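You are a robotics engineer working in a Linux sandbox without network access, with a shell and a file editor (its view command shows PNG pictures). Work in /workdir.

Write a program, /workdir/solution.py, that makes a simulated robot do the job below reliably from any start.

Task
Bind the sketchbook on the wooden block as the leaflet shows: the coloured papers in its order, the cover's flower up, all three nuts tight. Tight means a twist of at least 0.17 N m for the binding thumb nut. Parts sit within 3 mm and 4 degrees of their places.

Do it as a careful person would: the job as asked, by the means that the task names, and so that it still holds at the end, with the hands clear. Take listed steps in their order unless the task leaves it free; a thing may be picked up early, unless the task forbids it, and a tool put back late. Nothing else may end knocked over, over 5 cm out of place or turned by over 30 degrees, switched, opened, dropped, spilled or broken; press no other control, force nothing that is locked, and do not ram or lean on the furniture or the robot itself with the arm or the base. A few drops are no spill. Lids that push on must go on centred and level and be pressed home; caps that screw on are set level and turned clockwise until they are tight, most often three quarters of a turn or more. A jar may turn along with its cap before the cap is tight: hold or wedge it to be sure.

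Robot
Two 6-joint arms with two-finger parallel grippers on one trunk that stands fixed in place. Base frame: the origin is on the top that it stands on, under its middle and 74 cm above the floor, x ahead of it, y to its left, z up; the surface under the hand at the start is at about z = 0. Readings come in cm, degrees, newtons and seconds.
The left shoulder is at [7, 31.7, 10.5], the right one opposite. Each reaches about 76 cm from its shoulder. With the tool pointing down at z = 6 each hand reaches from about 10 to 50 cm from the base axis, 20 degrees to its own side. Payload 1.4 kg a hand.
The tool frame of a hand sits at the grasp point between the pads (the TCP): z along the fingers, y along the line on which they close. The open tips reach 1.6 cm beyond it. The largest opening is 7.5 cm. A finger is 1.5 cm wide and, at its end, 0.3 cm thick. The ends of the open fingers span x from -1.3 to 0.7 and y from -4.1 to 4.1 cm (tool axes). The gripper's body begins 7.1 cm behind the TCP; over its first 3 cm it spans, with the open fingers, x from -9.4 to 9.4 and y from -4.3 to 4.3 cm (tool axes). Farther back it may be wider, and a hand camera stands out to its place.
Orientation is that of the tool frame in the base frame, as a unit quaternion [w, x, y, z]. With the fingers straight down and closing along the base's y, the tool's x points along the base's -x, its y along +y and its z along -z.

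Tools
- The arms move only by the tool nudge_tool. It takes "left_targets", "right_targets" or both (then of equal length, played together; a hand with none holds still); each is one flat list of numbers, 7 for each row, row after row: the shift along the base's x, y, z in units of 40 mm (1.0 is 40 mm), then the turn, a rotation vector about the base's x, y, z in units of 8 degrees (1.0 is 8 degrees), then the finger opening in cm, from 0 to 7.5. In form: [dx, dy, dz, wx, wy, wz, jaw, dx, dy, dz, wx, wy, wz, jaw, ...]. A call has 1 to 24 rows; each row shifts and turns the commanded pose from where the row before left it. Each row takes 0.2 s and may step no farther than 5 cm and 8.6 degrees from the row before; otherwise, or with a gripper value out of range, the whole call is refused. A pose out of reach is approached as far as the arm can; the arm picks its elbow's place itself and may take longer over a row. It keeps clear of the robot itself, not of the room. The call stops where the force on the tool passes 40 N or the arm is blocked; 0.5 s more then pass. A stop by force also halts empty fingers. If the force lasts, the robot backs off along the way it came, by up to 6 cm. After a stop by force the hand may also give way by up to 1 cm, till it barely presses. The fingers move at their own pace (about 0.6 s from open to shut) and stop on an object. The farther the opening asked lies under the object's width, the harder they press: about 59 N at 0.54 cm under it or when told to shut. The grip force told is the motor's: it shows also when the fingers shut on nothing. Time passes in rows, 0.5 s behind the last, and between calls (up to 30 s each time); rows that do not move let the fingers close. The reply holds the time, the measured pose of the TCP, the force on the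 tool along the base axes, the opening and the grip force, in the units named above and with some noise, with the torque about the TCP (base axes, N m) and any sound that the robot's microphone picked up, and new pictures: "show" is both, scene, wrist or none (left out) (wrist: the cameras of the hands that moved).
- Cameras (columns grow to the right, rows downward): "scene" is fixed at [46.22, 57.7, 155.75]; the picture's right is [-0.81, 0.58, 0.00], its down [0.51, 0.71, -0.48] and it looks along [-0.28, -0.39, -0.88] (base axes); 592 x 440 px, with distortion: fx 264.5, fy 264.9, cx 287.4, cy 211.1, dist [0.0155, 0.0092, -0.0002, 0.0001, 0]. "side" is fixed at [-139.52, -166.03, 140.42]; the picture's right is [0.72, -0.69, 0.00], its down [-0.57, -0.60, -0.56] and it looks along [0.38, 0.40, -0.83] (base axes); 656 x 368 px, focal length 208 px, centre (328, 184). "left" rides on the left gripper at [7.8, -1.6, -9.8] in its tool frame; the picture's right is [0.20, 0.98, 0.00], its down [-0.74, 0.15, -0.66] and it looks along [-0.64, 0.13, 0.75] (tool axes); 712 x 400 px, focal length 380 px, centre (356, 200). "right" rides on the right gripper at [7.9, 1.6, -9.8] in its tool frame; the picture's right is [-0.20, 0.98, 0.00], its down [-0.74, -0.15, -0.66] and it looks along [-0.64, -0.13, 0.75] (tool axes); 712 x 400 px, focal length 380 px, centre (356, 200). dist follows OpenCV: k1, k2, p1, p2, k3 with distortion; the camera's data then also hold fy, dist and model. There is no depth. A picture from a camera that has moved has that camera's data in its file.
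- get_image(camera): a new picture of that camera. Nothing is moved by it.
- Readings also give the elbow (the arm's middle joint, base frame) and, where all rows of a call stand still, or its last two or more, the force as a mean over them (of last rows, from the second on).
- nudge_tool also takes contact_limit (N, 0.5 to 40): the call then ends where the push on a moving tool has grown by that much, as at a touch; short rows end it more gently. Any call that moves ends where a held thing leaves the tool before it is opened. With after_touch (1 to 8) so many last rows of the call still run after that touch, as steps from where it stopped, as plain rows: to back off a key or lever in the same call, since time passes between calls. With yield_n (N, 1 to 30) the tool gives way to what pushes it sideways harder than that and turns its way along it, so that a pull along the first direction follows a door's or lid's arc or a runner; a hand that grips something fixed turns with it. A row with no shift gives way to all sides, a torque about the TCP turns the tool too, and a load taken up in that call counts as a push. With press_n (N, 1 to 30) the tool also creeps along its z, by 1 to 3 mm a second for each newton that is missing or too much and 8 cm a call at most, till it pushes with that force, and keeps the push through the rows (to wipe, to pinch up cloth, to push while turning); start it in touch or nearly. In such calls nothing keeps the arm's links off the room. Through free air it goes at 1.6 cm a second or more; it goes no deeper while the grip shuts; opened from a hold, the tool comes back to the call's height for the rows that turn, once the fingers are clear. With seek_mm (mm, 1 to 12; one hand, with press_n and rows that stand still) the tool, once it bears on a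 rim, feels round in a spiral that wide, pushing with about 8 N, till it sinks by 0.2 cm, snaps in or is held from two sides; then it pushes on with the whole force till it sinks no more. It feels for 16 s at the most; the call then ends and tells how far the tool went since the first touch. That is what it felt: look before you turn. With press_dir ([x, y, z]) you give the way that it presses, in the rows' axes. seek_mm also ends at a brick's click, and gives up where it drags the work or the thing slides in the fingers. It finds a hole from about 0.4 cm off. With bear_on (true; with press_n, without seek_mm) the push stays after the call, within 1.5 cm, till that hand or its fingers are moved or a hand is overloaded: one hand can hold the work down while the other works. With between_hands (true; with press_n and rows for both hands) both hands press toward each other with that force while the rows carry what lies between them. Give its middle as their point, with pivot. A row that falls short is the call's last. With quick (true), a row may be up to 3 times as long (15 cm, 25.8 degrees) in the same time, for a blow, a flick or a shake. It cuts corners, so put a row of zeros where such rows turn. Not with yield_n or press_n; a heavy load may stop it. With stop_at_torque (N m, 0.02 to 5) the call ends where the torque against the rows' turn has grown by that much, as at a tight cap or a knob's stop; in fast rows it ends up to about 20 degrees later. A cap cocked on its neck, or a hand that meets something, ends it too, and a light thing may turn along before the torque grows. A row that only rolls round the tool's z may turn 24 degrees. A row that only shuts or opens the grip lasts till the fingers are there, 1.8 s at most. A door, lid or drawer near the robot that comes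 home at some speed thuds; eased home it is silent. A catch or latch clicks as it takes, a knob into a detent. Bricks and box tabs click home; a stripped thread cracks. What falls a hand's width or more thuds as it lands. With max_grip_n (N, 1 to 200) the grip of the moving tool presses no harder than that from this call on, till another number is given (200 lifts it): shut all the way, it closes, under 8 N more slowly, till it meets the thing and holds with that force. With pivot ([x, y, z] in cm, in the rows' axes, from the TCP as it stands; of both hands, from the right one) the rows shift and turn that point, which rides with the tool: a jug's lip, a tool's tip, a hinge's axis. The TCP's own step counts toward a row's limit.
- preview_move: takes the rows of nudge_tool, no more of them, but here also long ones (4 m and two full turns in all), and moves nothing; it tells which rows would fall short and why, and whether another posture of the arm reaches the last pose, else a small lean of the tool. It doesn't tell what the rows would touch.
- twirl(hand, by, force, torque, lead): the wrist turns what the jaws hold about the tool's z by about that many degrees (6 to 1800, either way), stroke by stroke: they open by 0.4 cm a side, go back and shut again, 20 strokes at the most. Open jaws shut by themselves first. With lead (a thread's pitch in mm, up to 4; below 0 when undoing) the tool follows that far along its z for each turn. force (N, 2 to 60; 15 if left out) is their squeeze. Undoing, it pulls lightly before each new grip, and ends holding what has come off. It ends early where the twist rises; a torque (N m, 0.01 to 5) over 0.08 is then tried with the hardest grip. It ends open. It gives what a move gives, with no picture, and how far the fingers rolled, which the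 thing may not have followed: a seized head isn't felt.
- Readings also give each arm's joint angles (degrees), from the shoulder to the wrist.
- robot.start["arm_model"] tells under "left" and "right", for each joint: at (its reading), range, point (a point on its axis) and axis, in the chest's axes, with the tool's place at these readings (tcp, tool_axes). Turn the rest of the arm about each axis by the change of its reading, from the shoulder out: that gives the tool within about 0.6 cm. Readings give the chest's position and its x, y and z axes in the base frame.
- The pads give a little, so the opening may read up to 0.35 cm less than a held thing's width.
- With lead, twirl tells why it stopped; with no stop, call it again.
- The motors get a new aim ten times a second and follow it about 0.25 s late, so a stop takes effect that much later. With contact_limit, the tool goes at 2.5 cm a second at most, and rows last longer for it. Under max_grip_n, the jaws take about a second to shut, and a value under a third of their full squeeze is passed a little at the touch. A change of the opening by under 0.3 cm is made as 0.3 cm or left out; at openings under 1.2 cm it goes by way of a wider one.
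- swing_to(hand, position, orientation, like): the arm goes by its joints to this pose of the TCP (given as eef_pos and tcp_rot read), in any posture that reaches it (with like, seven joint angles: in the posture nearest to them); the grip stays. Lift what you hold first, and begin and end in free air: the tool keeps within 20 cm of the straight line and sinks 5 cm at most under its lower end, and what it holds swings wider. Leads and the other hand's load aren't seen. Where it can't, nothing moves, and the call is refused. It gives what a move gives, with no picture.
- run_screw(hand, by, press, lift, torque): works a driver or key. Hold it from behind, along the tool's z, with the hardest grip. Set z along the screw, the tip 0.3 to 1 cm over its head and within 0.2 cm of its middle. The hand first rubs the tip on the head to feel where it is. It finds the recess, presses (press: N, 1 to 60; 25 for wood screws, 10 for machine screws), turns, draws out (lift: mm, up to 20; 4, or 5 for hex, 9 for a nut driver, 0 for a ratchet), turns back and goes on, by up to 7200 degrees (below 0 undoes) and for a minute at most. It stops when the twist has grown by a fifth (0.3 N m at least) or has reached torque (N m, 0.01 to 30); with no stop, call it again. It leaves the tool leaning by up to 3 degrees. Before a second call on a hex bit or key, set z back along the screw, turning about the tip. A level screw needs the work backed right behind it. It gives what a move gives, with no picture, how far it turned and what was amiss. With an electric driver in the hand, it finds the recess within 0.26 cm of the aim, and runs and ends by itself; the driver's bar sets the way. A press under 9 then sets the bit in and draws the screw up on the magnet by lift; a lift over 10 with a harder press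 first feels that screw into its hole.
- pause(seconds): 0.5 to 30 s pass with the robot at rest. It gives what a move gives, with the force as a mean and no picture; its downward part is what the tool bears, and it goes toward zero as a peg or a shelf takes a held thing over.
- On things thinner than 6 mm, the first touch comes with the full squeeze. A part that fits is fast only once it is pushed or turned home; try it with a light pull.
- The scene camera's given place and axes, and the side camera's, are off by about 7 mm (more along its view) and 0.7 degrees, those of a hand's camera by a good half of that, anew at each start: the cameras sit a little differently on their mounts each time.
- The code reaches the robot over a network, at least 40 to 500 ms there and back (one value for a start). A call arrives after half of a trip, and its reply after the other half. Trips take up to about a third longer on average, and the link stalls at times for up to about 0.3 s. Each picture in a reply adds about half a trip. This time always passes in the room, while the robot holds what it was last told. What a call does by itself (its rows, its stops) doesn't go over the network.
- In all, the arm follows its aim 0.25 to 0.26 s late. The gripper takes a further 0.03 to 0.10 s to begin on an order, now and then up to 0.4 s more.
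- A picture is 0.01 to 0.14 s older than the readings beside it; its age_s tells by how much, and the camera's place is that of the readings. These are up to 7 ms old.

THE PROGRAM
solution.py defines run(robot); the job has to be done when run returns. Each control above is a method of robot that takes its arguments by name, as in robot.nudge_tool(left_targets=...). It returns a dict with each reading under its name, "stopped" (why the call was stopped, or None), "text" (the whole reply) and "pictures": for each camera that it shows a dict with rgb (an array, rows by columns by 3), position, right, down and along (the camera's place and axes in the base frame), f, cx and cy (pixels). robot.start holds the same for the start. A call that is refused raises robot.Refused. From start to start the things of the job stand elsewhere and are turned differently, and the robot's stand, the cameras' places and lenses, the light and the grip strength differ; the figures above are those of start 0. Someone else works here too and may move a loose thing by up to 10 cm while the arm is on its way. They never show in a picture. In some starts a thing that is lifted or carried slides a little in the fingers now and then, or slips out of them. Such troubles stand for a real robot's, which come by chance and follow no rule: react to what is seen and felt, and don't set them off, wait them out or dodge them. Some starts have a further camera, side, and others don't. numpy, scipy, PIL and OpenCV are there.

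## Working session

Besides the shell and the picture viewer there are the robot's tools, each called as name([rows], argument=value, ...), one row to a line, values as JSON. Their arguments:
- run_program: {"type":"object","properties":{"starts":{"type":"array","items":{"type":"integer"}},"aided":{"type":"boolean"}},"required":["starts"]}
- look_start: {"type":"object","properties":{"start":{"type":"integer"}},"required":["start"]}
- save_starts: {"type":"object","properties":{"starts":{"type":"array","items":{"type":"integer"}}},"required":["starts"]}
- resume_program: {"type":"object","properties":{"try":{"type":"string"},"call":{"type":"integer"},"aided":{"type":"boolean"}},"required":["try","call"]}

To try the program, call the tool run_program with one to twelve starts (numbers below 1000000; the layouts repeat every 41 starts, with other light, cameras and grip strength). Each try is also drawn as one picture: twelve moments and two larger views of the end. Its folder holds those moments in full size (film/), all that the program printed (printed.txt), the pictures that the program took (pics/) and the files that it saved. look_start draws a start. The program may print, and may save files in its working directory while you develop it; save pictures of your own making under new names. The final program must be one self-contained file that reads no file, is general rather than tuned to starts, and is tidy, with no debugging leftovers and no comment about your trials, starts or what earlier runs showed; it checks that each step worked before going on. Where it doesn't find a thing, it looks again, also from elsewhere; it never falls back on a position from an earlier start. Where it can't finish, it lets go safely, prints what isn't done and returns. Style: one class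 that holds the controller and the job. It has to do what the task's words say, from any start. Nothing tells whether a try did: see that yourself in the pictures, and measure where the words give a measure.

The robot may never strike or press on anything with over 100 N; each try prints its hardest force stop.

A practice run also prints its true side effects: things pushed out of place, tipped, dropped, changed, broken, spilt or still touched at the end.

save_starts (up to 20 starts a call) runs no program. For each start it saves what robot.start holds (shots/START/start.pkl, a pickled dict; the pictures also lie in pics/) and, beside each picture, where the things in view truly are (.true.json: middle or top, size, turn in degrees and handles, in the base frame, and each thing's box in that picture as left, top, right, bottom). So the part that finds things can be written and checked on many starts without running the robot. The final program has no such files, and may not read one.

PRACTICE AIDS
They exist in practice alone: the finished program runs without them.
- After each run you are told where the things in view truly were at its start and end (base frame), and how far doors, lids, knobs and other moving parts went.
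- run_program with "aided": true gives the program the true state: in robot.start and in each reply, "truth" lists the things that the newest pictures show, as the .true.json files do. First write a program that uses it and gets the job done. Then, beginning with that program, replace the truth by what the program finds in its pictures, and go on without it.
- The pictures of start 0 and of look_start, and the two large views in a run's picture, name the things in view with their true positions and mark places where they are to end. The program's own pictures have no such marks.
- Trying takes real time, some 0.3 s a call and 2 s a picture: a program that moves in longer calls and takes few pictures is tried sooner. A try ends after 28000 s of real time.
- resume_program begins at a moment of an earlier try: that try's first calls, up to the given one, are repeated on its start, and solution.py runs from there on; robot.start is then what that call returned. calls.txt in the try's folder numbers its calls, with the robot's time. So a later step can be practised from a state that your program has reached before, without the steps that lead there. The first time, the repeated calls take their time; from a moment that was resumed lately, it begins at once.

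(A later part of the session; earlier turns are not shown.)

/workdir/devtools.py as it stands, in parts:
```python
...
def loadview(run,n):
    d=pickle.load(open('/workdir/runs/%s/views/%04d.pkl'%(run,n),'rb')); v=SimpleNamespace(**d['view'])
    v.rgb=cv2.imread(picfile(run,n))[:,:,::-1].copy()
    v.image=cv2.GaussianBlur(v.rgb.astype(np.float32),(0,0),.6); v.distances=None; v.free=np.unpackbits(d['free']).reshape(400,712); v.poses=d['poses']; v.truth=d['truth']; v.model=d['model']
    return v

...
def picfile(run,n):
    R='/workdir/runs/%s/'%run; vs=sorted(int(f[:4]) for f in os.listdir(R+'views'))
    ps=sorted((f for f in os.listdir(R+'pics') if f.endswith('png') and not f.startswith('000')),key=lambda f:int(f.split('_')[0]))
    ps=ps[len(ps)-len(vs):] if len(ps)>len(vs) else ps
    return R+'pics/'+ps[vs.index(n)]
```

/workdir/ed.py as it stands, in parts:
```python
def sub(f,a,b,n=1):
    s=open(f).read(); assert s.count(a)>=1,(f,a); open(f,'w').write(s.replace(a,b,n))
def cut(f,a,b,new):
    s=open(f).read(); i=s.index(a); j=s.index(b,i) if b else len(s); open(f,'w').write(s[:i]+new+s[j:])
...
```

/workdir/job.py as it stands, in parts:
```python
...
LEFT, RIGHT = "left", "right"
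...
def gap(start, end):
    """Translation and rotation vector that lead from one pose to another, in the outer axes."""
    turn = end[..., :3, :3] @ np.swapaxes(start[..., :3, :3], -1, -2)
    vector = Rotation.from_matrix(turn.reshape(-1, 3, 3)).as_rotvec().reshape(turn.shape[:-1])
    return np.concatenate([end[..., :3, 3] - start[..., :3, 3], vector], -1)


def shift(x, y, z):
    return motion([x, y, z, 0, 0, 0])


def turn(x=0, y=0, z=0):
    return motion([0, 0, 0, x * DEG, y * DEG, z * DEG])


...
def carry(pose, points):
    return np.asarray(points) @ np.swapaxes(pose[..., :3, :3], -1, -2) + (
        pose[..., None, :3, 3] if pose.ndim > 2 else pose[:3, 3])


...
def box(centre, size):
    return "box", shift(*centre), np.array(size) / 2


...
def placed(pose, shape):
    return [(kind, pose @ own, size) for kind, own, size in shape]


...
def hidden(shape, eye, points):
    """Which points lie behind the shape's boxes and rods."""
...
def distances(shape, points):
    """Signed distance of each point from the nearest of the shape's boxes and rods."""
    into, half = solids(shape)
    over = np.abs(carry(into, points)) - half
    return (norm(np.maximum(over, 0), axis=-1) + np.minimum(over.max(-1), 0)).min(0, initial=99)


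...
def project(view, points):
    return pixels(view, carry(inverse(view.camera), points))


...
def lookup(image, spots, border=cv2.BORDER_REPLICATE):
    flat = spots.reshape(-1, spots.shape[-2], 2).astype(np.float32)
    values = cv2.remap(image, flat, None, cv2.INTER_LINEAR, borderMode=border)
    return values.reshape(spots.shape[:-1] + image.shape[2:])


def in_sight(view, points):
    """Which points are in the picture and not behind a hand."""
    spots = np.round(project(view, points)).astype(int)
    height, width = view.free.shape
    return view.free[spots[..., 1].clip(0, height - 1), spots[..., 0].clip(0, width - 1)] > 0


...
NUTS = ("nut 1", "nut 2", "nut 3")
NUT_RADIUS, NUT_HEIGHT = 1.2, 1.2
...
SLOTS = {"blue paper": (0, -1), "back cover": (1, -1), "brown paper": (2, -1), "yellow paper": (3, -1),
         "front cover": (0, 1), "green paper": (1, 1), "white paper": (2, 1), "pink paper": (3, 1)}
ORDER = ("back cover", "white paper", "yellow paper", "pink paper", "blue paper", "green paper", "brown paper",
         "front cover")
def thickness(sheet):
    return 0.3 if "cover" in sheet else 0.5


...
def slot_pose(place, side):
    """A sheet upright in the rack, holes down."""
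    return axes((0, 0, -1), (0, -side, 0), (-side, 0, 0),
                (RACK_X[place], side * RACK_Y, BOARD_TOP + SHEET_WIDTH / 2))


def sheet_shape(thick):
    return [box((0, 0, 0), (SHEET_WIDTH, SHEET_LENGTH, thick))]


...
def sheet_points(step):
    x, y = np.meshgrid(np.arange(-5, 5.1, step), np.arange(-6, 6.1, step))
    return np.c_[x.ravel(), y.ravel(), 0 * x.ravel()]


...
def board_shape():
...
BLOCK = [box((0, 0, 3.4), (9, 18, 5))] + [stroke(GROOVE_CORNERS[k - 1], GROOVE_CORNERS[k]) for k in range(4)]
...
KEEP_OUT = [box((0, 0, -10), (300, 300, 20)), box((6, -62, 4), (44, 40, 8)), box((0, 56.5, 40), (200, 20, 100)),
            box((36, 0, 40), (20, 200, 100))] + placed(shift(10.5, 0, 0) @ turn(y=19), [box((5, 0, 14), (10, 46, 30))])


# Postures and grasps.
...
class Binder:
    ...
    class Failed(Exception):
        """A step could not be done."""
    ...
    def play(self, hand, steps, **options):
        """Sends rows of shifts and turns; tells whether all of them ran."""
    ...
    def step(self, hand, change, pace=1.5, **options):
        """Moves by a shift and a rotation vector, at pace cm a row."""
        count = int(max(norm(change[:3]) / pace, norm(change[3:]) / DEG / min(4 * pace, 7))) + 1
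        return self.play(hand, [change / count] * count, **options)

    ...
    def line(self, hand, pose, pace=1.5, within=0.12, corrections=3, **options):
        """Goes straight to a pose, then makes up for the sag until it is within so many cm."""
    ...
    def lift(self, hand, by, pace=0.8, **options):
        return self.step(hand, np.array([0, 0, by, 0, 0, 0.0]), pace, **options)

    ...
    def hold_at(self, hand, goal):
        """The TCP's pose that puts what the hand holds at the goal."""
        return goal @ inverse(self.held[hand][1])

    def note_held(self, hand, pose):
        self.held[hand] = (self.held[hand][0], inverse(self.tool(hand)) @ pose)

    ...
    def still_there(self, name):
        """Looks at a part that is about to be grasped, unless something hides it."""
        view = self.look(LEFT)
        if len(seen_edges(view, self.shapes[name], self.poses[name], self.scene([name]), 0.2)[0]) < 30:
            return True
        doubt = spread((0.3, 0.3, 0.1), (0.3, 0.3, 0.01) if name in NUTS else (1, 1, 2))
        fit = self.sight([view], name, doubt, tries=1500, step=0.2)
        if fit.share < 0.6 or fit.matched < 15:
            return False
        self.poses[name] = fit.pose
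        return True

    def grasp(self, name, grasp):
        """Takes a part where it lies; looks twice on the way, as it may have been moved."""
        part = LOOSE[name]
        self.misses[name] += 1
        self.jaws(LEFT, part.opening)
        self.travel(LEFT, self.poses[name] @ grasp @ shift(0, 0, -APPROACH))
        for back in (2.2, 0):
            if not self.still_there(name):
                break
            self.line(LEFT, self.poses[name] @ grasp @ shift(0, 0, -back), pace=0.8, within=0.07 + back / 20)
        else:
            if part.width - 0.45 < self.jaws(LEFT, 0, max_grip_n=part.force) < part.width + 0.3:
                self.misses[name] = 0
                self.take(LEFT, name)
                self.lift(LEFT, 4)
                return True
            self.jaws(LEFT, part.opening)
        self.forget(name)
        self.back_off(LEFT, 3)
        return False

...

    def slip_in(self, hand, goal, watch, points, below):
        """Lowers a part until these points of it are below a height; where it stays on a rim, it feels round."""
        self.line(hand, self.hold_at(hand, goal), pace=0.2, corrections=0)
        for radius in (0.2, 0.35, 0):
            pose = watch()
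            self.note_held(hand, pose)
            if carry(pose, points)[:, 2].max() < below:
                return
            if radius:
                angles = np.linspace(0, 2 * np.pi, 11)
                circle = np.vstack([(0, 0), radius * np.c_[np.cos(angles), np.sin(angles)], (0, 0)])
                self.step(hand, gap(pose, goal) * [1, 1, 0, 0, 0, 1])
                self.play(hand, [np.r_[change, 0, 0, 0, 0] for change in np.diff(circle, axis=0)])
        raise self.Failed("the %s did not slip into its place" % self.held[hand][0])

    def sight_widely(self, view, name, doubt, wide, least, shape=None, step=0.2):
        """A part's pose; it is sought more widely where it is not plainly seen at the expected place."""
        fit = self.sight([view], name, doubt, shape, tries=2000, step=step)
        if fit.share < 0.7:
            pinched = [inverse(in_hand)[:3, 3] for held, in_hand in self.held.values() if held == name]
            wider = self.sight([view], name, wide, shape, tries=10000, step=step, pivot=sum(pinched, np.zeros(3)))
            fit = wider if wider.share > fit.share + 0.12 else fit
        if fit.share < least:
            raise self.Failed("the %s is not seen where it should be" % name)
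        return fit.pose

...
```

```bash
cd /workdir && python3 - <<'E'
from ed import *
sub(E,'''        if fit.share < 0.6 or fit.matched < 15:
            return False
        self.poses[name] = fit.pose
''','''        if fit.share < 0.6 or fit.matched < 15:
            return False
        if name in NUTS:
            # A nut's distance is poorly seen, but it cannot lie deeper than what bears it.
            sunk = NUT_HEIGHT / 2 - 0.05 - distances(GROUND, fit.pose[None, :3, 3])[0]
            ray = view.camera[:3, 3] - fit.pose[:3, 3]
            fit.pose[:3, 3] += max(sunk, 0) * ray / ray[2]
        self.poses[name] = fit.pose
''')
sub(E,'''            self.line(LEFT, self.poses[name] @ grasp @ shift(0, 0, -back), pace=0.8, within=0.07 + back / 20)
''','''            self.line(LEFT, self.poses[name] @ grasp @ shift(0, 0, -back), pace=0.8, within=0.07 + back / 20,
                      contact_limit=12)
''')
cut(E,'    def slip_in(','    def sight_widely(','''    def slip_in(self, hand, goal, watch, points, below):
        """Lowers a part until these points of it are below a height.

        A sheet that stays on the posts' tips is rubbed round on them; a stiff part is raised and aimed anew."""
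        self.line(hand, self.hold_at(hand, goal), pace=0.2, corrections=0)
        for radius in (0.2, 0.35, 0.2, 0):
            pose = watch()
            self.note_held(hand, pose)
            if carry(pose, points)[:, 2].max() < below:
                return
            aside = gap(pose, goal) * [1, 1, 0, 0, 0, 1]
            if radius and self.held[hand][0] in ORDER:
                angles = np.linspace(0, 2 * np.pi, 11)
                circle = np.vstack([(0, 0), radius * np.c_[np.cos(angles), np.sin(angles)], (0, 0)])
                self.step(hand, aside)
                self.play(hand, [np.r_[change, 0, 0, 0, 0] for change in np.diff(circle, axis=0)])
            elif radius:
                self.step(hand, aside + [0, 0, 0.9, 0, 0, 0], pace=0.4)
                self.lift(hand, -0.9, pace=0.2)
        raise self.Failed("the %s did not slip into its place" % self.held[hand][0])

''')
sub(C,'''            box((36, 0, 40), (20, 200, 100))] + placed(shift(10.5, 0, 0) @ turn(y=19), [box((5, 0, 14), (10, 46, 30))])
''','''            box((36, 0, 40), (20, 200, 100))] + placed(shift(10.5, 0, 0) @ turn(y=19), [box((5, 0, 14), (10, 46, 30))])
GROUND = [KEEP_OUT[0], board_shape()[0]]
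''')
E
sh build.sh; sed -n '/def slip_in/,/def sight_widely/p' job.py | tail -8; cat src/a_geometry.py src/b_vision.py
```

```text
                self.step(hand, aside)
                self.play(hand, [np.r_[change, 0, 0, 0, 0] for change in np.diff(circle, axis=0)])
            elif radius:
                self.step(hand, aside + [0, 0, 0.9, 0, 0, 0], pace=0.4)
                self.lift(hand, -0.9, pace=0.2)
        raise self.Failed("the %s did not slip into its place" % self.held[hand][0])

    def sight_widely(self, view, name, doubt, wide, least, shape=None, step=0.2):
"""Binds the sketchbook: post bar, covers and papers, spine strip, three thumb nuts.

Lengths are in cm and angles in degrees unless they belong to a rotation vector.
The work frame lies on the table under the middle of the block, x away from the robot.
"""
import re
from collections import Counter
from contextlib import suppress
from functools import partial
from itertools import compress, product
from types import SimpleNamespace

import cv2
import numpy as np
from scipy.optimize import least_squares
from scipy.spatial.distance import cdist
from scipy.spatial.transform import Rotation

LEFT, RIGHT = "left", "right"
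OTHER = {LEFT: RIGHT, RIGHT: LEFT}
DEG = np.pi / 180


# Rigid motions, as 4 x 4 matrices or stacks of them.

def motion(x):
    """The pose of a translation and a rotation vector."""
    x = np.asarray(x, float)
    pose = np.zeros(x.shape[:-1] + (4, 4))
    turn = Rotation.from_rotvec(x[..., 3:].reshape(-1, 3)).as_matrix()
    pose[..., :3, :3] = turn.reshape(x.shape[:-1] + (3, 3))
    pose[..., :3, 3] = x[..., :3]
    pose[..., 3, 3] = 1
    return pose


def gap(start, end):
    """Translation and rotation vector that lead from one pose to another, in the outer axes."""
    turn = end[..., :3, :3] @ np.swapaxes(start[..., :3, :3], -1, -2)
    vector = Rotation.from_matrix(turn.reshape(-1, 3, 3)).as_rotvec().reshape(turn.shape[:-1])
    return np.concatenate([end[..., :3, 3] - start[..., :3, 3], vector], -1)


def shift(x, y, z):
    return motion([x, y, z, 0, 0, 0])


def turn(x=0, y=0, z=0):
    return motion([0, 0, 0, x * DEG, y * DEG, z * DEG])


def axes(x, y, z, origin=(0, 0, 0)):
    pose = shift(*origin)
    pose[:3, :3] = Rotation.from_matrix(np.array([x, y, z], float).T).as_matrix()
    return pose


def carry(pose, points):
    return np.asarray(points) @ np.swapaxes(pose[..., :3, :3], -1, -2) + (
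        pose[..., None, :3, 3] if pose.ndim > 2 else pose[:3, 3])


def any_turns(count, random):
    return motion(np.c_[np.zeros((count, 3)), Rotation.from_quat(random.normal(size=(count, 4))).as_rotvec()])


def spread(along, about):
    """Six standard deviations of a pose from those of its place (cm) and its turn (degrees)."""
    return np.r_[np.ones(3) * along, np.ones(3) * about * DEG]


def heading(pose):
    return np.arctan2(pose[1, 0] - pose[0, 1], pose[0, 0] + pose[1, 1]) / DEG


inverse = np.linalg.inv
norm = np.linalg.norm
DOWN = turn(y=180)


# The arms. Joints: yaw, shoulder, elbow, wrist pitch, wrist swing, roll.

FOOT = {LEFT: (6.02, 30, 10.5), RIGHT: (6.02, -30, 10.5)}
JOINT_PLACES = np.array([[0, 0, 0], [2, 0, 0], [0, 0, 26.4], [-6, 0, 24.5], [0, 0, 7.4], [0, 0, 0]])
JOINT_AXES = np.array([[0, 0, 1], [0, 1, 0], [0, 1, 0], [0, 1, 0], [-1, 0, 0], [0, 0, 1]])
FLANGE = shift(4.41, 0, 16.63)
LOWEST = np.array([-140, -88, 2, -88, -88, -118])
HIGHEST = np.array([140, 118, 175, 88, 88, 118])
LINK_MASSES = np.array([0, 1.5, 1.0, 0.47, 0.4, 0.7])
LINK_CENTRES = np.array([[0, 0, 0], [0, 0, 13.2], [-3, 0, 12.2], [0, 0, 3.7], [0, 0, 1], [1.5, 0, 7]])
MOUNT = {LEFT: motion(np.r_[7.87, -1.64, -9.79, np.array([-34.36, -28.0, 74.74]) * DEG]),
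         RIGHT: motion(np.r_[7.84, 1.64, -9.81, np.array([-29.46, -36.25, 96.8]) * DEG])}


def link_frames(joints):
    """The frames of the six links and of the TCP, from the arm's foot."""
    turns = np.asarray(joints, float)[..., None] * DEG * JOINT_AXES
    steps = motion(np.concatenate([np.broadcast_to(JOINT_PLACES, turns.shape), turns], -1))
    frames = [steps[..., 0, :, :]]
    for k in range(1, 6):
        frames.append(frames[-1] @ steps[..., k, :, :])
    return np.stack(frames + [frames[-1] @ FLANGE], -3)


def gravity_torques(joints):
    frames = link_frames(joints)[..., :6, :, :]
    origins = frames[..., :3, 3]
    centres = origins + (frames[..., :3, :3] @ LINK_CENTRES[..., None])[..., 0]
    beyond = np.triu(np.ones((6, 6))) * LINK_MASSES
    levers = beyond @ centres - beyond.sum(1)[:, None] * origins
    hinges = (frames[..., :3, :3] @ JOINT_AXES[..., None])[..., 0]
    return (np.cross(levers, [0, 0, -0.0981]) * hinges).sum(-1)


def joints_for(pose):
    """The joint angles for TCP poses given from the arm's foot; NaN beyond its reach."""
    x, y, z = np.moveaxis((pose @ inverse(FLANGE))[..., :3, 3], -1, 0)
    yaw = np.arctan2(y, x)
    in_plane = np.moveaxis(motion(yaw[..., None] * [0, 0, 0, 0, 0, -1]) @ pose, (-2, -1), (0, 1))
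    swing = np.arcsin(np.clip(in_plane[1, 2], -1, 1))
    pitch = (np.arctan2(in_plane[0, 2], in_plane[2, 2]) + 30 * DEG) % (2 * np.pi) - 30 * DEG
    roll = np.arctan2(in_plane[1, 0], in_plane[1, 1])
    out = np.hypot(x, y) - JOINT_PLACES[1, 0] - JOINT_PLACES[4, 2] * np.sin(pitch)
    up = z - JOINT_PLACES[4, 2] * np.cos(pitch)
    upper, fore = norm(JOINT_PLACES[2]), norm(JOINT_PLACES[3])
    cosine = (out ** 2 + up ** 2 - upper ** 2 - fore ** 2) / (2 * upper * fore)
    bend = np.arccos(np.where(np.abs(cosine) < 1, cosine, np.nan))
    shoulder = np.arctan2(out, up) - np.arctan2(fore * np.sin(bend), upper + fore * cosine)
    elbow = bend + np.arctan2(-JOINT_PLACES[3, 0], JOINT_PLACES[3, 2])
    return np.stack([yaw, shoulder, elbow, pitch - shoulder - elbow, swing, roll], -1) / DEG


def joint_room(joints):
    """Degrees left to the nearest joint limit."""
    return np.nan_to_num(np.minimum(joints - LOWEST, HIGHEST - joints), nan=-99).min(-1)


def supple(joints):
    """Which postures are far from those in which two of the joints line up."""
    in_plane = np.nan_to_num(joints) * [0, 1, 1, 1, 1, 1]
    return (link_frames(in_plane)[..., 4, 0, 3] > 9) & (np.abs(in_plane[..., 4]) < 60)


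# Shapes are lists of primitives: (kind, pose, size).

def box(centre, size):
    return "box", shift(*centre), np.array(size) / 2


def rod(centre, radius, height):
    return "rod", shift(*centre), np.array([radius, radius, height / 2])


def ring(centre, radius):
    return "ring", shift(*centre), np.array([radius, radius, 0])


def stroke(start, end):
    return "stroke", shift(*start), np.array(end) - start


def placed(pose, shape):
    return [(kind, pose @ own, size) for kind, own, size in shape]


def outline(shape, eye, step):
    """Points on the edges that face the eye, and the edges' directions there."""
    points, directions = [], []
    for kind, pose, size in shape:
        local = (eye - pose[:3, 3]) @ pose[:3, :3]
        lines, circles = [], []
        if kind == "stroke":
            lines.append((size / 2, size / 2))
        elif kind == "box":
            for axis in np.flatnonzero(size > 0.3):
                for a, b in ((1, 1), (1, -1), (-1, 1), (-1, -1)):
                    side = np.roll([0, a, b], axis)
                    if (side * local > size).any():
                        lines.append((side * size, np.eye(3)[axis] * size))
        else:
            circles.append((size[2], 0, np.pi))
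        if kind == "rod":
            facing = np.arctan2(local[1], local[0])
            half = np.arccos(min(1, size[0] / (norm(local[:2]) + 1e-9)))
            if half > 0:
                circles.append((-size[2], facing, half))
                lines += [(size * [np.cos(a), np.sin(a), 0], size * [0, 0, 1])
                          for a in (facing - half, facing + half)]
        for middle, half in lines:
            count = int(np.clip(2 * norm(half) / step, 1, 60 / step))
            t = (np.arange(count)[:, None] + 0.5) / count * 2 - 1
            points.append(carry(pose, middle + t * half))
            directions.append(np.tile(pose[:3, :3] @ half / norm(half), (count, 1)))
        for height, middle, half in circles:
            count = int(max(2 * half * size[0] / step, 4 * half, 1))
            a = middle + ((np.arange(count) + 0.5) / count * 2 - 1) * half
            points.append(carry(pose, np.c_[size[0] * np.cos(a), size[0] * np.sin(a), height + 0 * a]))
            directions.append(np.c_[-np.sin(a), np.cos(a), 0 * a] @ pose[:3, :3].T)
    return np.vstack(points), np.vstack(directions)


def solids(shape):
    """The boxes and rods of a shape as stacks of inverse poses and half sizes."""
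    kept = [(inverse(pose), size) for kind, pose, size in shape if kind in ("box", "rod")]
    return np.array([k[0] for k in kept]).reshape(-1, 4, 4), np.array([k[1] for k in kept]).reshape(-1, 1, 3)


def hidden(shape, eye, points):
    """Which points lie behind the shape's boxes and rods."""
    slim = [(kind, pose, size * [0.7, 0.7, 1] if kind == "rod" else size) for kind, pose, size in shape]
    into, half = solids(slim)
    start = carry(into, eye[None])
    ray = carry(into, points) - start + 1e-9
    half = half - np.minimum(0.1, 0.25 * half)
    near, far = (-half - start) / ray, (half - start) / ray
    enter, leave = np.minimum(near, far).max(-1), np.maximum(near, far).min(-1)
    return ((enter < leave) & (enter < 1) & (leave > 0)).any(0)


def distances(shape, points):
    """Signed distance of each point from the nearest of the shape's boxes and rods."""
    into, half = solids(shape)
    over = np.abs(carry(into, points)) - half
    return (norm(np.maximum(over, 0), axis=-1) + np.minimum(over.max(-1), 0)).min(0, initial=99)


# Fitting shapes to the edges in pictures. A view holds a picture and its camera's pose.

INDEPENDENT_EDGES = 40  # neighbouring edge points share their errors, so a fit counts as this many at most


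def pixels(view, local):
    return local[..., :2] / np.maximum(local[..., 2:], 0.5) * view.focal + view.centre


def project(view, points):
    return pixels(view, carry(inverse(view.camera), points))


def on_level(view, spots, height):
    """Where the rays through these pixels meet a level plane."""
    flat = (np.asarray(spots, float) - view.centre) / view.focal
    rays = np.concatenate([flat, np.ones(flat.shape[:-1] + (1,))], -1) @ view.camera[:3, :3].T
    return view.camera[:3, 3] + rays * ((height - view.camera[2, 3]) / rays[..., 2:])


def lookup(image, spots, border=cv2.BORDER_REPLICATE):
    flat = spots.reshape(-1, spots.shape[-2], 2).astype(np.float32)
    values = cv2.remap(image, flat, None, cv2.INTER_LINEAR, borderMode=border)
    return values.reshape(spots.shape[:-1] + image.shape[2:])


def in_sight(view, points):
    """Which points are in the picture and not behind a hand."""
    spots = np.round(project(view, points)).astype(int)
    height, width = view.free.shape
    return view.free[spots[..., 1].clip(0, height - 1), spots[..., 0].clip(0, width - 1)] > 0


def slant(view, pose):
    """The angle between a pose's z axis and the line from it to the camera."""
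    eye = carry(inverse(pose), view.camera[:3, 3])
    return np.arccos(eye[2] / norm(eye)) / DEG


def seen_edges(view, shape, pose, others, step, framed=True):
    eye = view.camera[:3, 3]
    points, directions = outline(shape, carry(inverse(pose), eye), step)
    world = carry(pose, points)
    keep = in_sight(view, world) if framed else np.ones(len(points), bool)
    keep[keep] = ~hidden(placed(pose, shape) + others, eye, world[keep])
    return points[keep], directions[keep]


def edge_geometry(view, pose, points, directions, pivot):
    """Pixels and normals of model edges, and how they shift with a small motion about the pivot."""
    into = inverse(view.camera) @ pose
    local = carry(into, points)
    spots = pixels(view, local)
    along = pixels(view, local + 0.01 * directions @ into[:3, :3].T) - spots
    normals = along[:, ::-1] * [-1, 1] / (norm(along, axis=1)[:, None] + 1e-12)
    depth = np.maximum(local[:, 2:], 0.5)
    slope = np.c_[normals, -(normals * local[:, :2] / depth).sum(1)] * view.focal / depth @ into[:3, :3]
    return spots, normals, np.c_[slope, np.cross(points - pivot, slope)]


def nearby_edges(view, spots, normals, reach):
    """Offsets and weights of the three strongest edges along each normal."""
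    across, along = np.arange(-reach - 2, reach + 2.1, 0.5), np.arange(-2, 2.1, 1)
    grid = (spots[:, None, None] + along[:, None, None] * (normals[:, ::-1] * [1, -1])[:, None, None]
            + across[:, None] * normals[:, None, None])
    profile = lookup(view.image, grid).mean(1)
    rise = profile[:, 3:] - profile[:, :-3]
    slope = norm(rise, axis=2)
    contrast = norm(rise / (profile[:, 3:] + profile[:, :-3] + 50) * 2, axis=2)[:, 1:-1]
    before, here, after = slope[:, :-2], slope[:, 1:-1], slope[:, 2:]
    peaks = np.where((here >= before) & (here > after), contrast, 0)
    offsets = across[1:-4] + 0.75 + 0.25 * (before - after) / np.minimum(before - 2 * here + after, -1e-6)
    best = np.argsort(-peaks, 1)[:, :3]
    weights = np.clip((np.take_along_axis(peaks, best, 1) - 0.03) / 0.1, 0, 1)
    return np.take_along_axis(offsets, best, 1), weights


def edge_distances(view, known=np.nan):
    """For eight directions, each pixel's distance from an edge that runs that way and is not a known one."""
    if view.distances is None:
        smooth = cv2.GaussianBlur(view.image, (0, 0), 0.8)
        dx, dy = cv2.Sobel(smooth, -1, 1, 0) / 8, cv2.Sobel(smooth, -1, 0, 1) / 8
        grain = np.percentile(np.hypot(dx, dy).max(2), 25)
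        dx, dy = (slope / np.maximum(smooth + 25, 130 * grain) for slope in (dx, dy))
        angle = np.arctan2(2 * (dx * dy).sum(2), (dx * dx - dy * dy).sum(2)) / 2 + np.pi / 2
        edges = cv2.Canny((dx * 2000).astype(np.int16), (dy * 2000).astype(np.int16), 35, 60, L2gradient=True)
        edges = (edges > 0) & (view.free > 0) & ~(np.abs(np.sin(angle - known)) < 0.25)
        view.distances = np.array([
            cv2.distanceTransform(np.uint8(~(edges & (np.abs(np.sin(angle - k * np.pi / 8)) < 0.3))), cv2.DIST_L2, 3)
            for k in range(8)]).clip(0, 60).astype(np.uint8)
    return view.distances


def unexplained(view, shape):
    """A copy of the view whose edges leave out those of the shape."""
    spots, normals, _ = edge_geometry(view, np.eye(4), *seen_edges(view, shape, np.eye(4), [], 0.25), 0)
    known = np.full(view.free.shape, np.nan, np.float32)
    for (column, row), (x, y) in zip(np.round(spots), normals):
        cv2.circle(known, (int(column), int(row)), 3, float(np.arctan2(x, -y)), -1)
    copy = SimpleNamespace(**{**vars(view), "distances": None})
    edge_distances(copy, known)
    return copy


def edge_cells(view, poses, points, directions):
    """For each pose, the direction, row and column of the model's edge points in the picture."""
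    into = (inverse(view.camera) @ poses).astype(np.float32)
    spots = pixels(view, carry(into, points.astype(np.float32)))
    along = pixels(view, carry(into, (points + 0.1 * directions).astype(np.float32))) - spots
    return (np.round(np.arctan2(along[..., 1], along[..., 0]) * 8 / np.pi).astype(int) % 8,
            np.round(spots[..., 1]).clip(0, view.free.shape[0] - 1).astype(int),
            np.round(spots[..., 0]).clip(0, view.free.shape[1] - 1).astype(int))


def edge_score(view, poses, points, directions, width):
    """For each pose, how well the model's points fall on edges that run their way."""
    way, row, column = edge_cells(view, poses, points, directions)
    near = np.maximum(0, 1 - edge_distances(view)[way, row, column] / width)
    return ((near - 0.3) * (view.free[row, column] > 0)).sum(-1)


def about(pivot, x):
    return shift(*pivot) @ motion(x) @ shift(*-pivot)


def search_pose(views, shape, pose, covariance, others, pivot, step, count):
    """The best of many poses drawn round the expected one, narrowed down in rounds."""
    random = np.random.default_rng(0)
    models, slopes = [], []
    for view in views:
        points, directions = seen_edges(view, shape, pose, others, step, framed=False)
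        spots, _, slope = edge_geometry(view, pose, points, directions, pivot)
        leeway = 2 * np.sqrt(((slope @ covariance) * slope).sum(1))[:, None]
        near = np.flatnonzero((np.abs(spots - view.centre) < view.centre + np.minimum(leeway, 120)).all(1))
        near = random.permutation(near)[:300]
        models.append((view, points[near], directions[near]))
        slopes.append(slope[near])
    slopes = np.vstack(slopes)
    if len(slopes) < 8:
        return pose
    tries = random.multivariate_normal(np.zeros(6), covariance, count)
    for width in (16, 11, 8, 6, 4):
        score = np.concatenate([sum(edge_score(view, pose @ about(pivot, part), points, directions, width)
                                    for view, points, directions in models)
                                for part in np.array_split(tries, len(tries) // 1000 + 1)])
        best = tries[np.argsort(-score)[:count // 200 + 8]]
        jitter = inverse(inverse(covariance) + slopes.T @ slopes / len(slopes) / (0.17 * width) ** 2)
        tries = np.repeat(best, 40, 0) + random.multivariate_normal(np.zeros(6), jitter, 40 * len(best))
        tries[::40] = best
    return pose @ about(pivot, best[0])


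def search_anywhere(views, shape, poses):
    """Narrows poses from all over down to the few, well apart, whose edges stand out most in the views."""
    random = np.random.default_rng(0)
    points, directions = outline(shape, np.array([0, 0, 40.0]), 3.5)
    for width, keep, jitter in ((22, 1500, 1), (16, 600, 0.7), (11, 300, 0.45), (8, 150, 0.3), (5, 150, 0.15), (4, 999, 0)):
        score = np.zeros(len(poses))
        for view in views:
            near = np.maximum(0, 1 - edge_distances(view) / np.float32(width))
            worth = np.array([(plane - cv2.blur(plane, (61, 61)) - 0.1) * view.free for plane in near])
            score += np.concatenate([worth[edge_cells(view, part, points, directions)].sum(-1)
                                     for part in np.array_split(poses, len(poses) // 2000 + 1)])
        poses = poses[np.argsort(-score)]
        _, firsts = np.unique(np.round(gap(np.eye(4), poses[:20 * keep]) / spread(jitter + 0.1, 9 * jitter + 1)),
                              return_index=True, axis=0)
        poses = poses[np.sort(firsts)[:keep]]
        if jitter:
            steps = random.normal(0, spread(jitter, 7 * jitter), (keep, 40, 6)) * (np.arange(40) > 0)[:, None]
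            poses = (poses[:, None] @ motion(steps)).reshape(-1, 4, 4)
    return apart(poses, 6)


def apart(poses, count):
    """The first few of these poses that are at different places."""
    kept = []
    for pose in poses:
        if len(kept) < count and all(norm(pose[:3, 3] - other[:3, 3]) > 1.5 for other in kept):
            kept.append(pose)
    return kept


def fit_pose(views, shape, expected, doubt, others=(), pivot=(0, 0, 0), step=0.4, tries=0,
             reaches=(6, 4, 3, 2)):
    """Fits a shape's pose to the edges in the views.

    doubt is the spread or covariance of the expected pose, in the shape's axes and about the pivot.
    Gives the pose, its information matrix, and the number and share of edge points that matched.
    """
    covariance = np.diag(doubt ** 2) if doubt.ndim == 1 else doubt
    pivot, others, prior = np.array(pivot, float), list(others), inverse(covariance)
    pose = search_pose(views, shape, expected, covariance, others, pivot, step, tries) if tries else expected
    for reach in reaches:
        matches = []
        for view in views:
            points, directions = seen_edges(view, shape, pose, others, step)
            if len(points):
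                spots, normals, _ = edge_geometry(view, pose, points, directions, pivot)
                offsets, weights = nearby_edges(view, spots, normals, reach)
                matches.append((view, points, directions, spots, normals, offsets, weights))
        if not matches:
            return SimpleNamespace(pose=pose, information=np.zeros((6, 6)), matched=0, share=0)
        for round_ in range(6):
            scale = max(0.5, reach / (1.5 + 0.7 * round_))
            information, pull, trust = np.zeros((6, 6)), np.zeros(6), []
            for view, points, directions, spots, normals, offsets, weights in matches:
                now, _, slope = edge_geometry(view, pose, points, directions, pivot)
                misses = offsets - ((now - spots) * normals).sum(1)[:, None]
                votes = weights * np.exp(-0.5 * (misses / scale) ** 2)
                votes /= votes.sum(1)[:, None] + 0.1
                information += slope.T @ (slope * votes.sum(1)[:, None]) / scale ** 2
                pull += slope.T @ (votes * misses).sum(1) / scale ** 2
                trust.append(votes.sum(1))
            moved = gap(np.eye(4), shift(*-pivot) @ inverse(expected) @ pose @ shift(*pivot))
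            worth = 1 / (1 + sum(part.sum() for part in trust) / INDEPENDENT_EDGES)
            pose = pose @ about(pivot, np.linalg.solve(worth * information + prior, worth * pull - prior @ moved))
    good = np.concatenate(trust) > 0.5
    return SimpleNamespace(pose=pose, information=information, matched=good.sum(), share=good.mean())
```

```bash
cd /workdir && ls; ls runs/030_start127 runs/030_start127/views | head -40; ls shots | wc -l; cat devtools.py | head -60; cat devrun.py | head -80
```

```text
__pycache__
aik.py
armv.py
bar.txt
build.sh
c1.py
cal7.pkl
cams5.pkl
dev.py
devrun.py
devtools.py
e1.py
e2.py
e3.py
e4.py
e5.py
e6.py
e7.py
e8.py
e9.py
ed.py
f1.py
f2.py
f3.py
f4.py
f5.py
f6.py
f7.py
feas.py
feas2.py
finger.pkl
fitdim.py
full_stub.py
g1.py
g10.py
g11.py
g12.py
g2.py
g3.py
g4.py
g5.py
g6.py
g7.py
g8.py
g9.py
h0.py
h1.py
h10.py
h11.py
h2.py
h2b.py
h3.py
h3a.txt
h3b.txt
h4.py
h5.py
h6.py
h7.py
h8.py
h9.py
h9b.py
job.py
k1.py
k2.py
k3.py
k4.py
k5.py
k6.py
k7.py
kin.py
layouts.pkl
lg.py
m.png
m1.py
m10.py
m11.py
m2.png
m2.py
m3.py
m4.py
m5.py
m6.py
m7.py
m8.py
m9.py
mont.py
moved.py
n1.png
n1.py
n2.py
n3.py
o0.txt
o1.txt
oldjob.py
p1.png
p1.py
p10.py
p2.py
p3.py
p4.py
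p5.py
p6.py
p7.py
p8.py
p9.py
pics
probe_rows.pkl
runs
s1.py
shots
solution.py
src
src_v1
src_v2
src_v3
src_v4
src_v5
src_v6
src_v7
st1.py
start0
summ.py
summ2.py
summ3.py
t.png
t1.py
t2.py
t3.py
t4.py
t5.py
t6.py
t7.py
t8.py
t9.py
top.log
vis.py
zoom.py
runs/030_start127:
calls.txt
dev.log
film
film.png
ov
pics
printed.txt
solution.py
state_126.pkl
state_175.pkl
state_224.pkl
state_26.pkl
state_274.pkl
state_324.pkl
state_376.pkl
state_39.pkl
state_428.pkl
state_475.pkl
state_510.pkl
state_540.pkl
state_596.pkl
state_626.pkl
state_696.pkl
state_72.pkl
state_744.pkl
state_813.pkl
state_865.pkl
state_904.pkl
state_925.pkl
views

runs/030_start127/views:
0003.pkl
0005.pkl
0007.pkl
0009.pkl
0011.pkl
0013.pkl
0015.pkl
44
import job, numpy as np, cv2
from job import *
np.set_printoptions(precision=2,suppress=True,linewidth=170)
def f6(x): return '[%s | %s]'%(' '.join('%.2f'%v for v in x[:3]),' '.join('%.2f'%v for v in x[3:]/DEG))
def overlay(view,shape,pose=np.eye(4),others=(),s=1,step=.4,im=None,mask=True):
    if im is None:
        im=(255*(view.rgb[:,:,::-1]/255.)**.75).astype(np.uint8)
        if mask: im[view.free==0]=im[view.free==0]*[1,.75,.75]+[0,0,0]
        im=cv2.resize(im,None,fx=s,fy=s,interpolation=cv2.INTER_CUBIC)
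    P,D=seen_edges(view,shape,pose,list(others),step)
    if len(P):
        u,n,_=edge_geometry(view,pose,P,D,np.zeros(3)); o,w=nearby_edges(view,u,n,2); g=((np.abs(o)<1)&(w>.2)).any(1)
        for p,k in zip(u,g): cv2.circle(im,(int((p[0]+.5)*s),int((p[1]+.5)*s)),1 if s>1 else 1,(0,255,0) if k else (0,0,255),-1)
    return im
class Fake:
    def __init__(s,start): s.start=start; s.pic=None
    def get_image(s,camera): return {'pictures':{camera:s.pic}}
import pickle,glob
def loadview(run,n):
    d=pickle.load(open('/workdir/runs/%s/views/%04d.pkl'%(run,n),'rb')); v=SimpleNamespace(**d['view'])
    v.rgb=cv2.imread(picfile(run,n))[:,:,::-1].copy()
    v.image=cv2.GaussianBlur(v.rgb.astype(np.float32),(0,0),.6); v.distances=None; v.free=np.unpackbits(d['free']).reshape(400,712); v.poses=d['poses']; v.truth=d['truth']; v.model=d['model']
    return v

import os
def picfile(run,n):
    R='/workdir/runs/%s/'%run; vs=sorted(int(f[:4]) for f in os.listdir(R+'views'))
    ps=sorted((f for f in os.listdir(R+'pics') if f.endswith('png') and not f.startswith('000')),key=lambda f:int(f.split('_')[0]))
    ps=ps[len(ps)-len(vs):] if len(ps)>len(vs) else ps
    return R+'pics/'+ps[vs.index(n)]
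import sys,pickle,time,os,traceback
from devtools import *
def gs(g): return '(%.1f %.1f a%.0f f%d)'%(g[0,3],g[1,3],np.degrees(np.arctan2(g[1,2],g[0,2])),g[2,1]<0)
class Abort(Exception): pass
class Proxy:
    cap=2800
    def __init__(s,robot,n=0):
        s.r=robot; s.start=robot.start; s.Refused=robot.Refused; s.n=n; s.truth={}; s.f=open('dev.log','w'); s.upd(robot.start); s.t=0
    def upd(s,r):
        if r.get('truth'): s.last=r['truth']
    def log(s,*a): print('%3d'%s.n,*a,file=s.f,flush=True)
    def __getattr__(s,k):
        fn=getattr(s.r,k)
        def call(**kw):
            try: r=fn(**kw)
            except Exception as e: s.log('REFUSED',k,e); raise
            s.n+=k!='preview_move'; s.upd(r); s.t=r.get('t',s.t)
            extra=[l for l in r.get('text','').split('\n') if l and not l.startswith(('t:','left_','right_','chest','head','stops so far','stopped in','left joints allow','right joints allow'))] if k not in('get_image','preview_move') else []
            if r.get('stopped') or extra: s.log('  !!',k,r.get('stopped'),extra)
            if s.t>getattr(s,'cap',2300): raise Abort('time')
            return r
        return call
class Dev(Binder):
    def log(s,*a): s.robot.log(*a)
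    def tr(s,name):
        key={'bar':'post bar','strip':'spine strip','block':'binding block'}.get(name,'binding thumb nut' if 'nut' in name else name+' block' if 'paper' in name else name)
        return [t for t in getattr(s.robot,'last',[]) if t['name']==key]
    def B(s):
        if not hasattr(s,'_B'): t=s.tr('block')[0]['centre']; s._B=np.array([t[0],t[1],0])
        return s._B
    def trs(s,name):
        try: return ' truth '+' '.join('%s y%.0f t%.0f'%(np.array(t['centre'])-s.B(),t['yaw'],t['tilt']) for t in s.tr(name)) if s.tr(name) else ''
        except Exception: return ''
    def snap(s,hand):
        v=super().snap(hand); v.n=s.robot.n; s.keep(v); return v
    def keep(s,v):
        os.makedirs('views',exist_ok=True)
        pickle.dump(dict(view={k:x for k,x in vars(v).items() if k not in('image','distances','rgb','free')},poses={n:s.pose_of(n) for n in list(s.poses)+[h[0] for h in s.held.values()]},model=s.model[v.hand],truth=getattr(s.robot,'last',None),free=np.packbits(v.free)),open('views/%04d.pkl'%v.n,'wb'))
    def locate(s,v):
        c=v.camera; f=super().locate(v); s.log('locate',v.hand,'%.2f %d'%(f.share,f.matched),'' if v.located else 'NO',f6(gap(c,v.camera))); s.keep(v); return f
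    def sight(s,views,name,doubt,shape=None,expected=None,**kw):
        if getattr(s,'quiet',0): return super().sight(views,name,doubt,shape,expected,**kw)
        e=s.pose_of(name) if expected is None else expected; f=super().sight(views,name,doubt,shape,expected,**kw); v=views[-1]
        s.log('sight',name,'%.2f %d'%(f.share,f.matched),'at',f6(gap(np.eye(4),f.pose)),'d',f6(gap(e,f.pose))+s.trs(name)); s.keep(v)
        os.makedirs('ov',exist_ok=True); im=overlay(v,shape or s.shapes[name],f.pose,s.scene([name]),s=2,step=.3); cv2.imwrite('ov/%04d_%s.jpg'%(v.n,name.replace(' ','_')),im); return f
    def detect(s,names,views):
        s.quiet=1; t=time.process_time(); super().detect(names,views); s.quiet=0
        s.log('detect',len(views),'%.0fs'%(time.process_time()-t),[(n,f6(gap(np.eye(4),s.poses[n])) if n in s.poses else None) for n in names],s.trs(names[0]))
    def detect_sheet(s,name,views):
        s.quiet=1; t=time.process_time(); super().detect_sheet(name,views); s.quiet=0
        s.log('detect',name,len(views),'%.0fs'%(time.process_time()-t),f6(gap(np.eye(4),s.poses[name])) if name in s.poses else None,s.trs(name))
    def choose_pinch(s,name):
        r=super().choose_pinch(name); s.log('PINCH',*((r[0],gs(r[1]),'pitch %.0f'%(norm(gap(r[1],r[2])[3:])/DEG)) if r else [None])); return r
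    def plan_pass(s,name,giver):
        r=super().plan_pass(name,giver); s.log('PASS',giver,gs(inverse(s.held[giver][1])),'to',gs(r[1]),'at',f6(gap(np.eye(4),r[0]))); return r
    def meets_itself(s,j,o):
        r=super().meets_itself(j,o); r and s.log('MEETS',j[0].round()); return r
    def shove(s,n):
        t=time.process_time(); s.log('SHOVE',n); r=super().shove(n); s.log('SHOVED',r,'%.0fs'%(time.process_time()-t)); return r
    def follow_board(s,*a):
        r=super().follow_board(*a); r and s.log('BOARD MOVED'); return r
    def attempt(s,step):
        def logged():
            try: return step()
            except s.Failed as e:
                s.log('TROUBLE',e); s.nt=getattr(s,'nt',0)+1
                if s.nt>9: raise Abort('troubles')
                raise
        super().attempt(logged); s.mark(getattr(step,'args',[getattr(step,'__name__','')])[0])
    def through(s,h,P,*a,**k):
        r=super().through(h,P,*a,**k); s.log(' through',h,len(P),'err',f6(gap(P[-1],s.tool(h))),s.stat(h),'g',s.state[h+'_gripper_force']); return r
    def stat(s,h): return 'F%s T%s w%.2f'%(np.round(s.state[h+'_contact_force'],0),np.array(s.state[h+'_ft_torque']),s.state[h+'_width'])
    def line(s,h,pose,*a,**k):
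        s.inl=1; r=super().line(h,pose,*a,**k); s.inl=0; s.log(' line',h,pose[:3,3],'err',f6(gap(pose,s.tool(h))),s.stat(h),'room %.0f'%joint_room(s.joints(h))); return r
    def step(s,h,c,*a,**k):
        t=s.tool(h); r=super().step(h,c,*a,**k)
        if not getattr(s,'inl',0): s.log(' step',h,f6(c),'went',f6(gap(t,s.tool(h))),s.stat(h))
        return r
    def route(s,h,g,*a,**k):
        t=time.time(); r=super().route(h,g,*a,**k); s.log(' route',h,len(r)-2,'vias to',g.round(),'%.1fs'%(time.time()-t)); return r
```

```bash
cd /workdir && cat > q1.py <<'E'
from devtools import *
run='030_start127'
vs=sorted(int(f[:4]) for f in os.listdir('runs/%s/views'%run))[:17]
ims=[cv2.resize(cv2.imread(picfile(run,n)),(475,267)) for n in vs]
ims+= [ims[0]*0]*(18-len(ims))
cv2.imwrite('m.png',np.vstack([np.hstack(ims[i:i+3]) for i in range(0,18,3)]))
E
python3 q1.py
```

```text
(no output)
```

View /workdir/m.png

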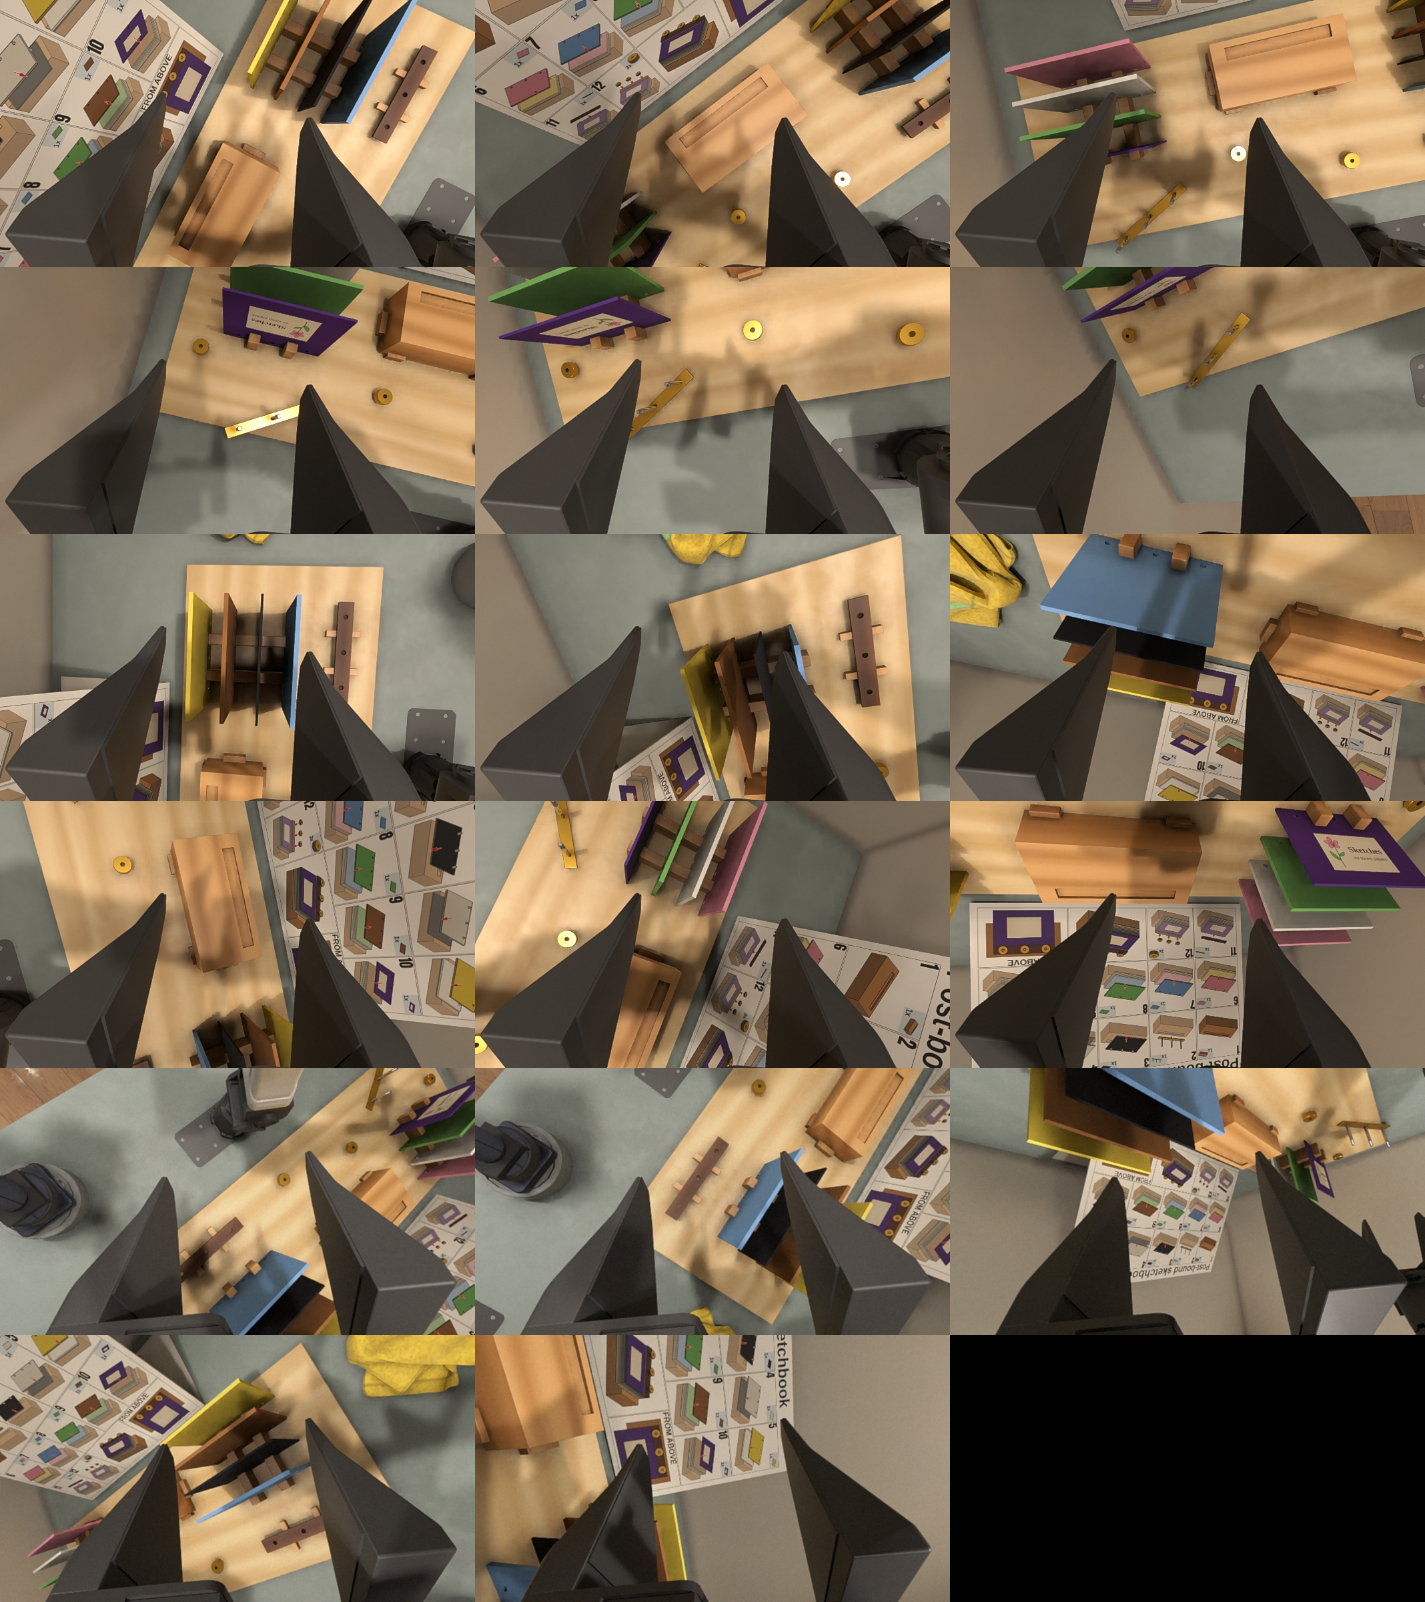

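```bash
cd /workdir && cat > q2.py <<'E'
from devtools import *
import pickle
P=[n for n in ORDER if 'paper' in n]
scene=board_shape()+BLOCK+[p for n in ORDER for p in placed(slot_pose(*SLOTS[n]),sheet_shape(thickness(n)))]
def tint(views,pose):
    seen=[]
    for v in views:
        pts=carry(pose,np.vstack([sheet_points(1)+[0,0,s*0.25] for s in (-1,1)]))
        ok=in_sight(v,pts)&~hidden(scene,v.camera[:3,3],pts)
        if ok.any(): seen.append(lookup(v.image,project(v,pts[ok])))
    c=np.log(np.vstack(seen)+10)
    return np.median(c-c.mean(1,keepdims=True),0), np.median(np.vstack(seen),0), len(c)
R=[]
runs=[r.split('/')[1] for r in sorted(glob.glob('runs/02[0-58]_*/views')+glob.glob('runs/030_*/views'))]
for run in runs:
    vs=sorted(int(f[:4]) for f in os.listdir('runs/%s/views'%run))[:12]
    if len(vs)<12 or vs[0]>5: continue
    try: V=[v for v in (loadview(run,n) for n in vs) if getattr(v,'located',0) and v.hand=='left']
    except Exception as e: print(run,e); continue
    T=[tint(V,slot_pose(*SLOTS[n])) for n in P]
    R.append((run,np.array([t[0] for t in T]),np.array([t[1] for t in T]),[t[2] for t in T]))
pickle.dump(R,open('tints.pkl','wb'))
A=np.array([r[1]-r[1].mean(0) for r in R]); print(len(R),P); print(A.mean(0),A.std(0)); print(np.mean([r[2] for r in R],0)); print(np.min([r[3] for r in R],0))
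E
python3 q2.py
```

```text
48 ['white paper', 'yellow paper', 'pink paper', 'blue paper', 'green paper', 'brown paper']
[[-0.09 -0.05  0.13]
 [ 0.24  0.17 -0.41]
 [ 0.11 -0.23  0.12]
 [-0.32 -0.06  0.38]
 [-0.17  0.21 -0.04]
 [ 0.23 -0.05 -0.18]] [[0.01 0.   0.01]
 [0.01 0.01 0.01]
 [0.01 0.   0.01]
 [0.04 0.01 0.05]
 [0.01 0.   0.01]
 [0.01 0.   0.01]]
[[73.03 66.11 54.44]
 [97.32 77.11 25.9 ]
 [76.71 44.31 44.79]
 [65.19 76.95 86.3 ]
 [38.12 50.41 23.95]
 [63.93 39.16 20.43]]
[298 210 228 443 308 332]
```

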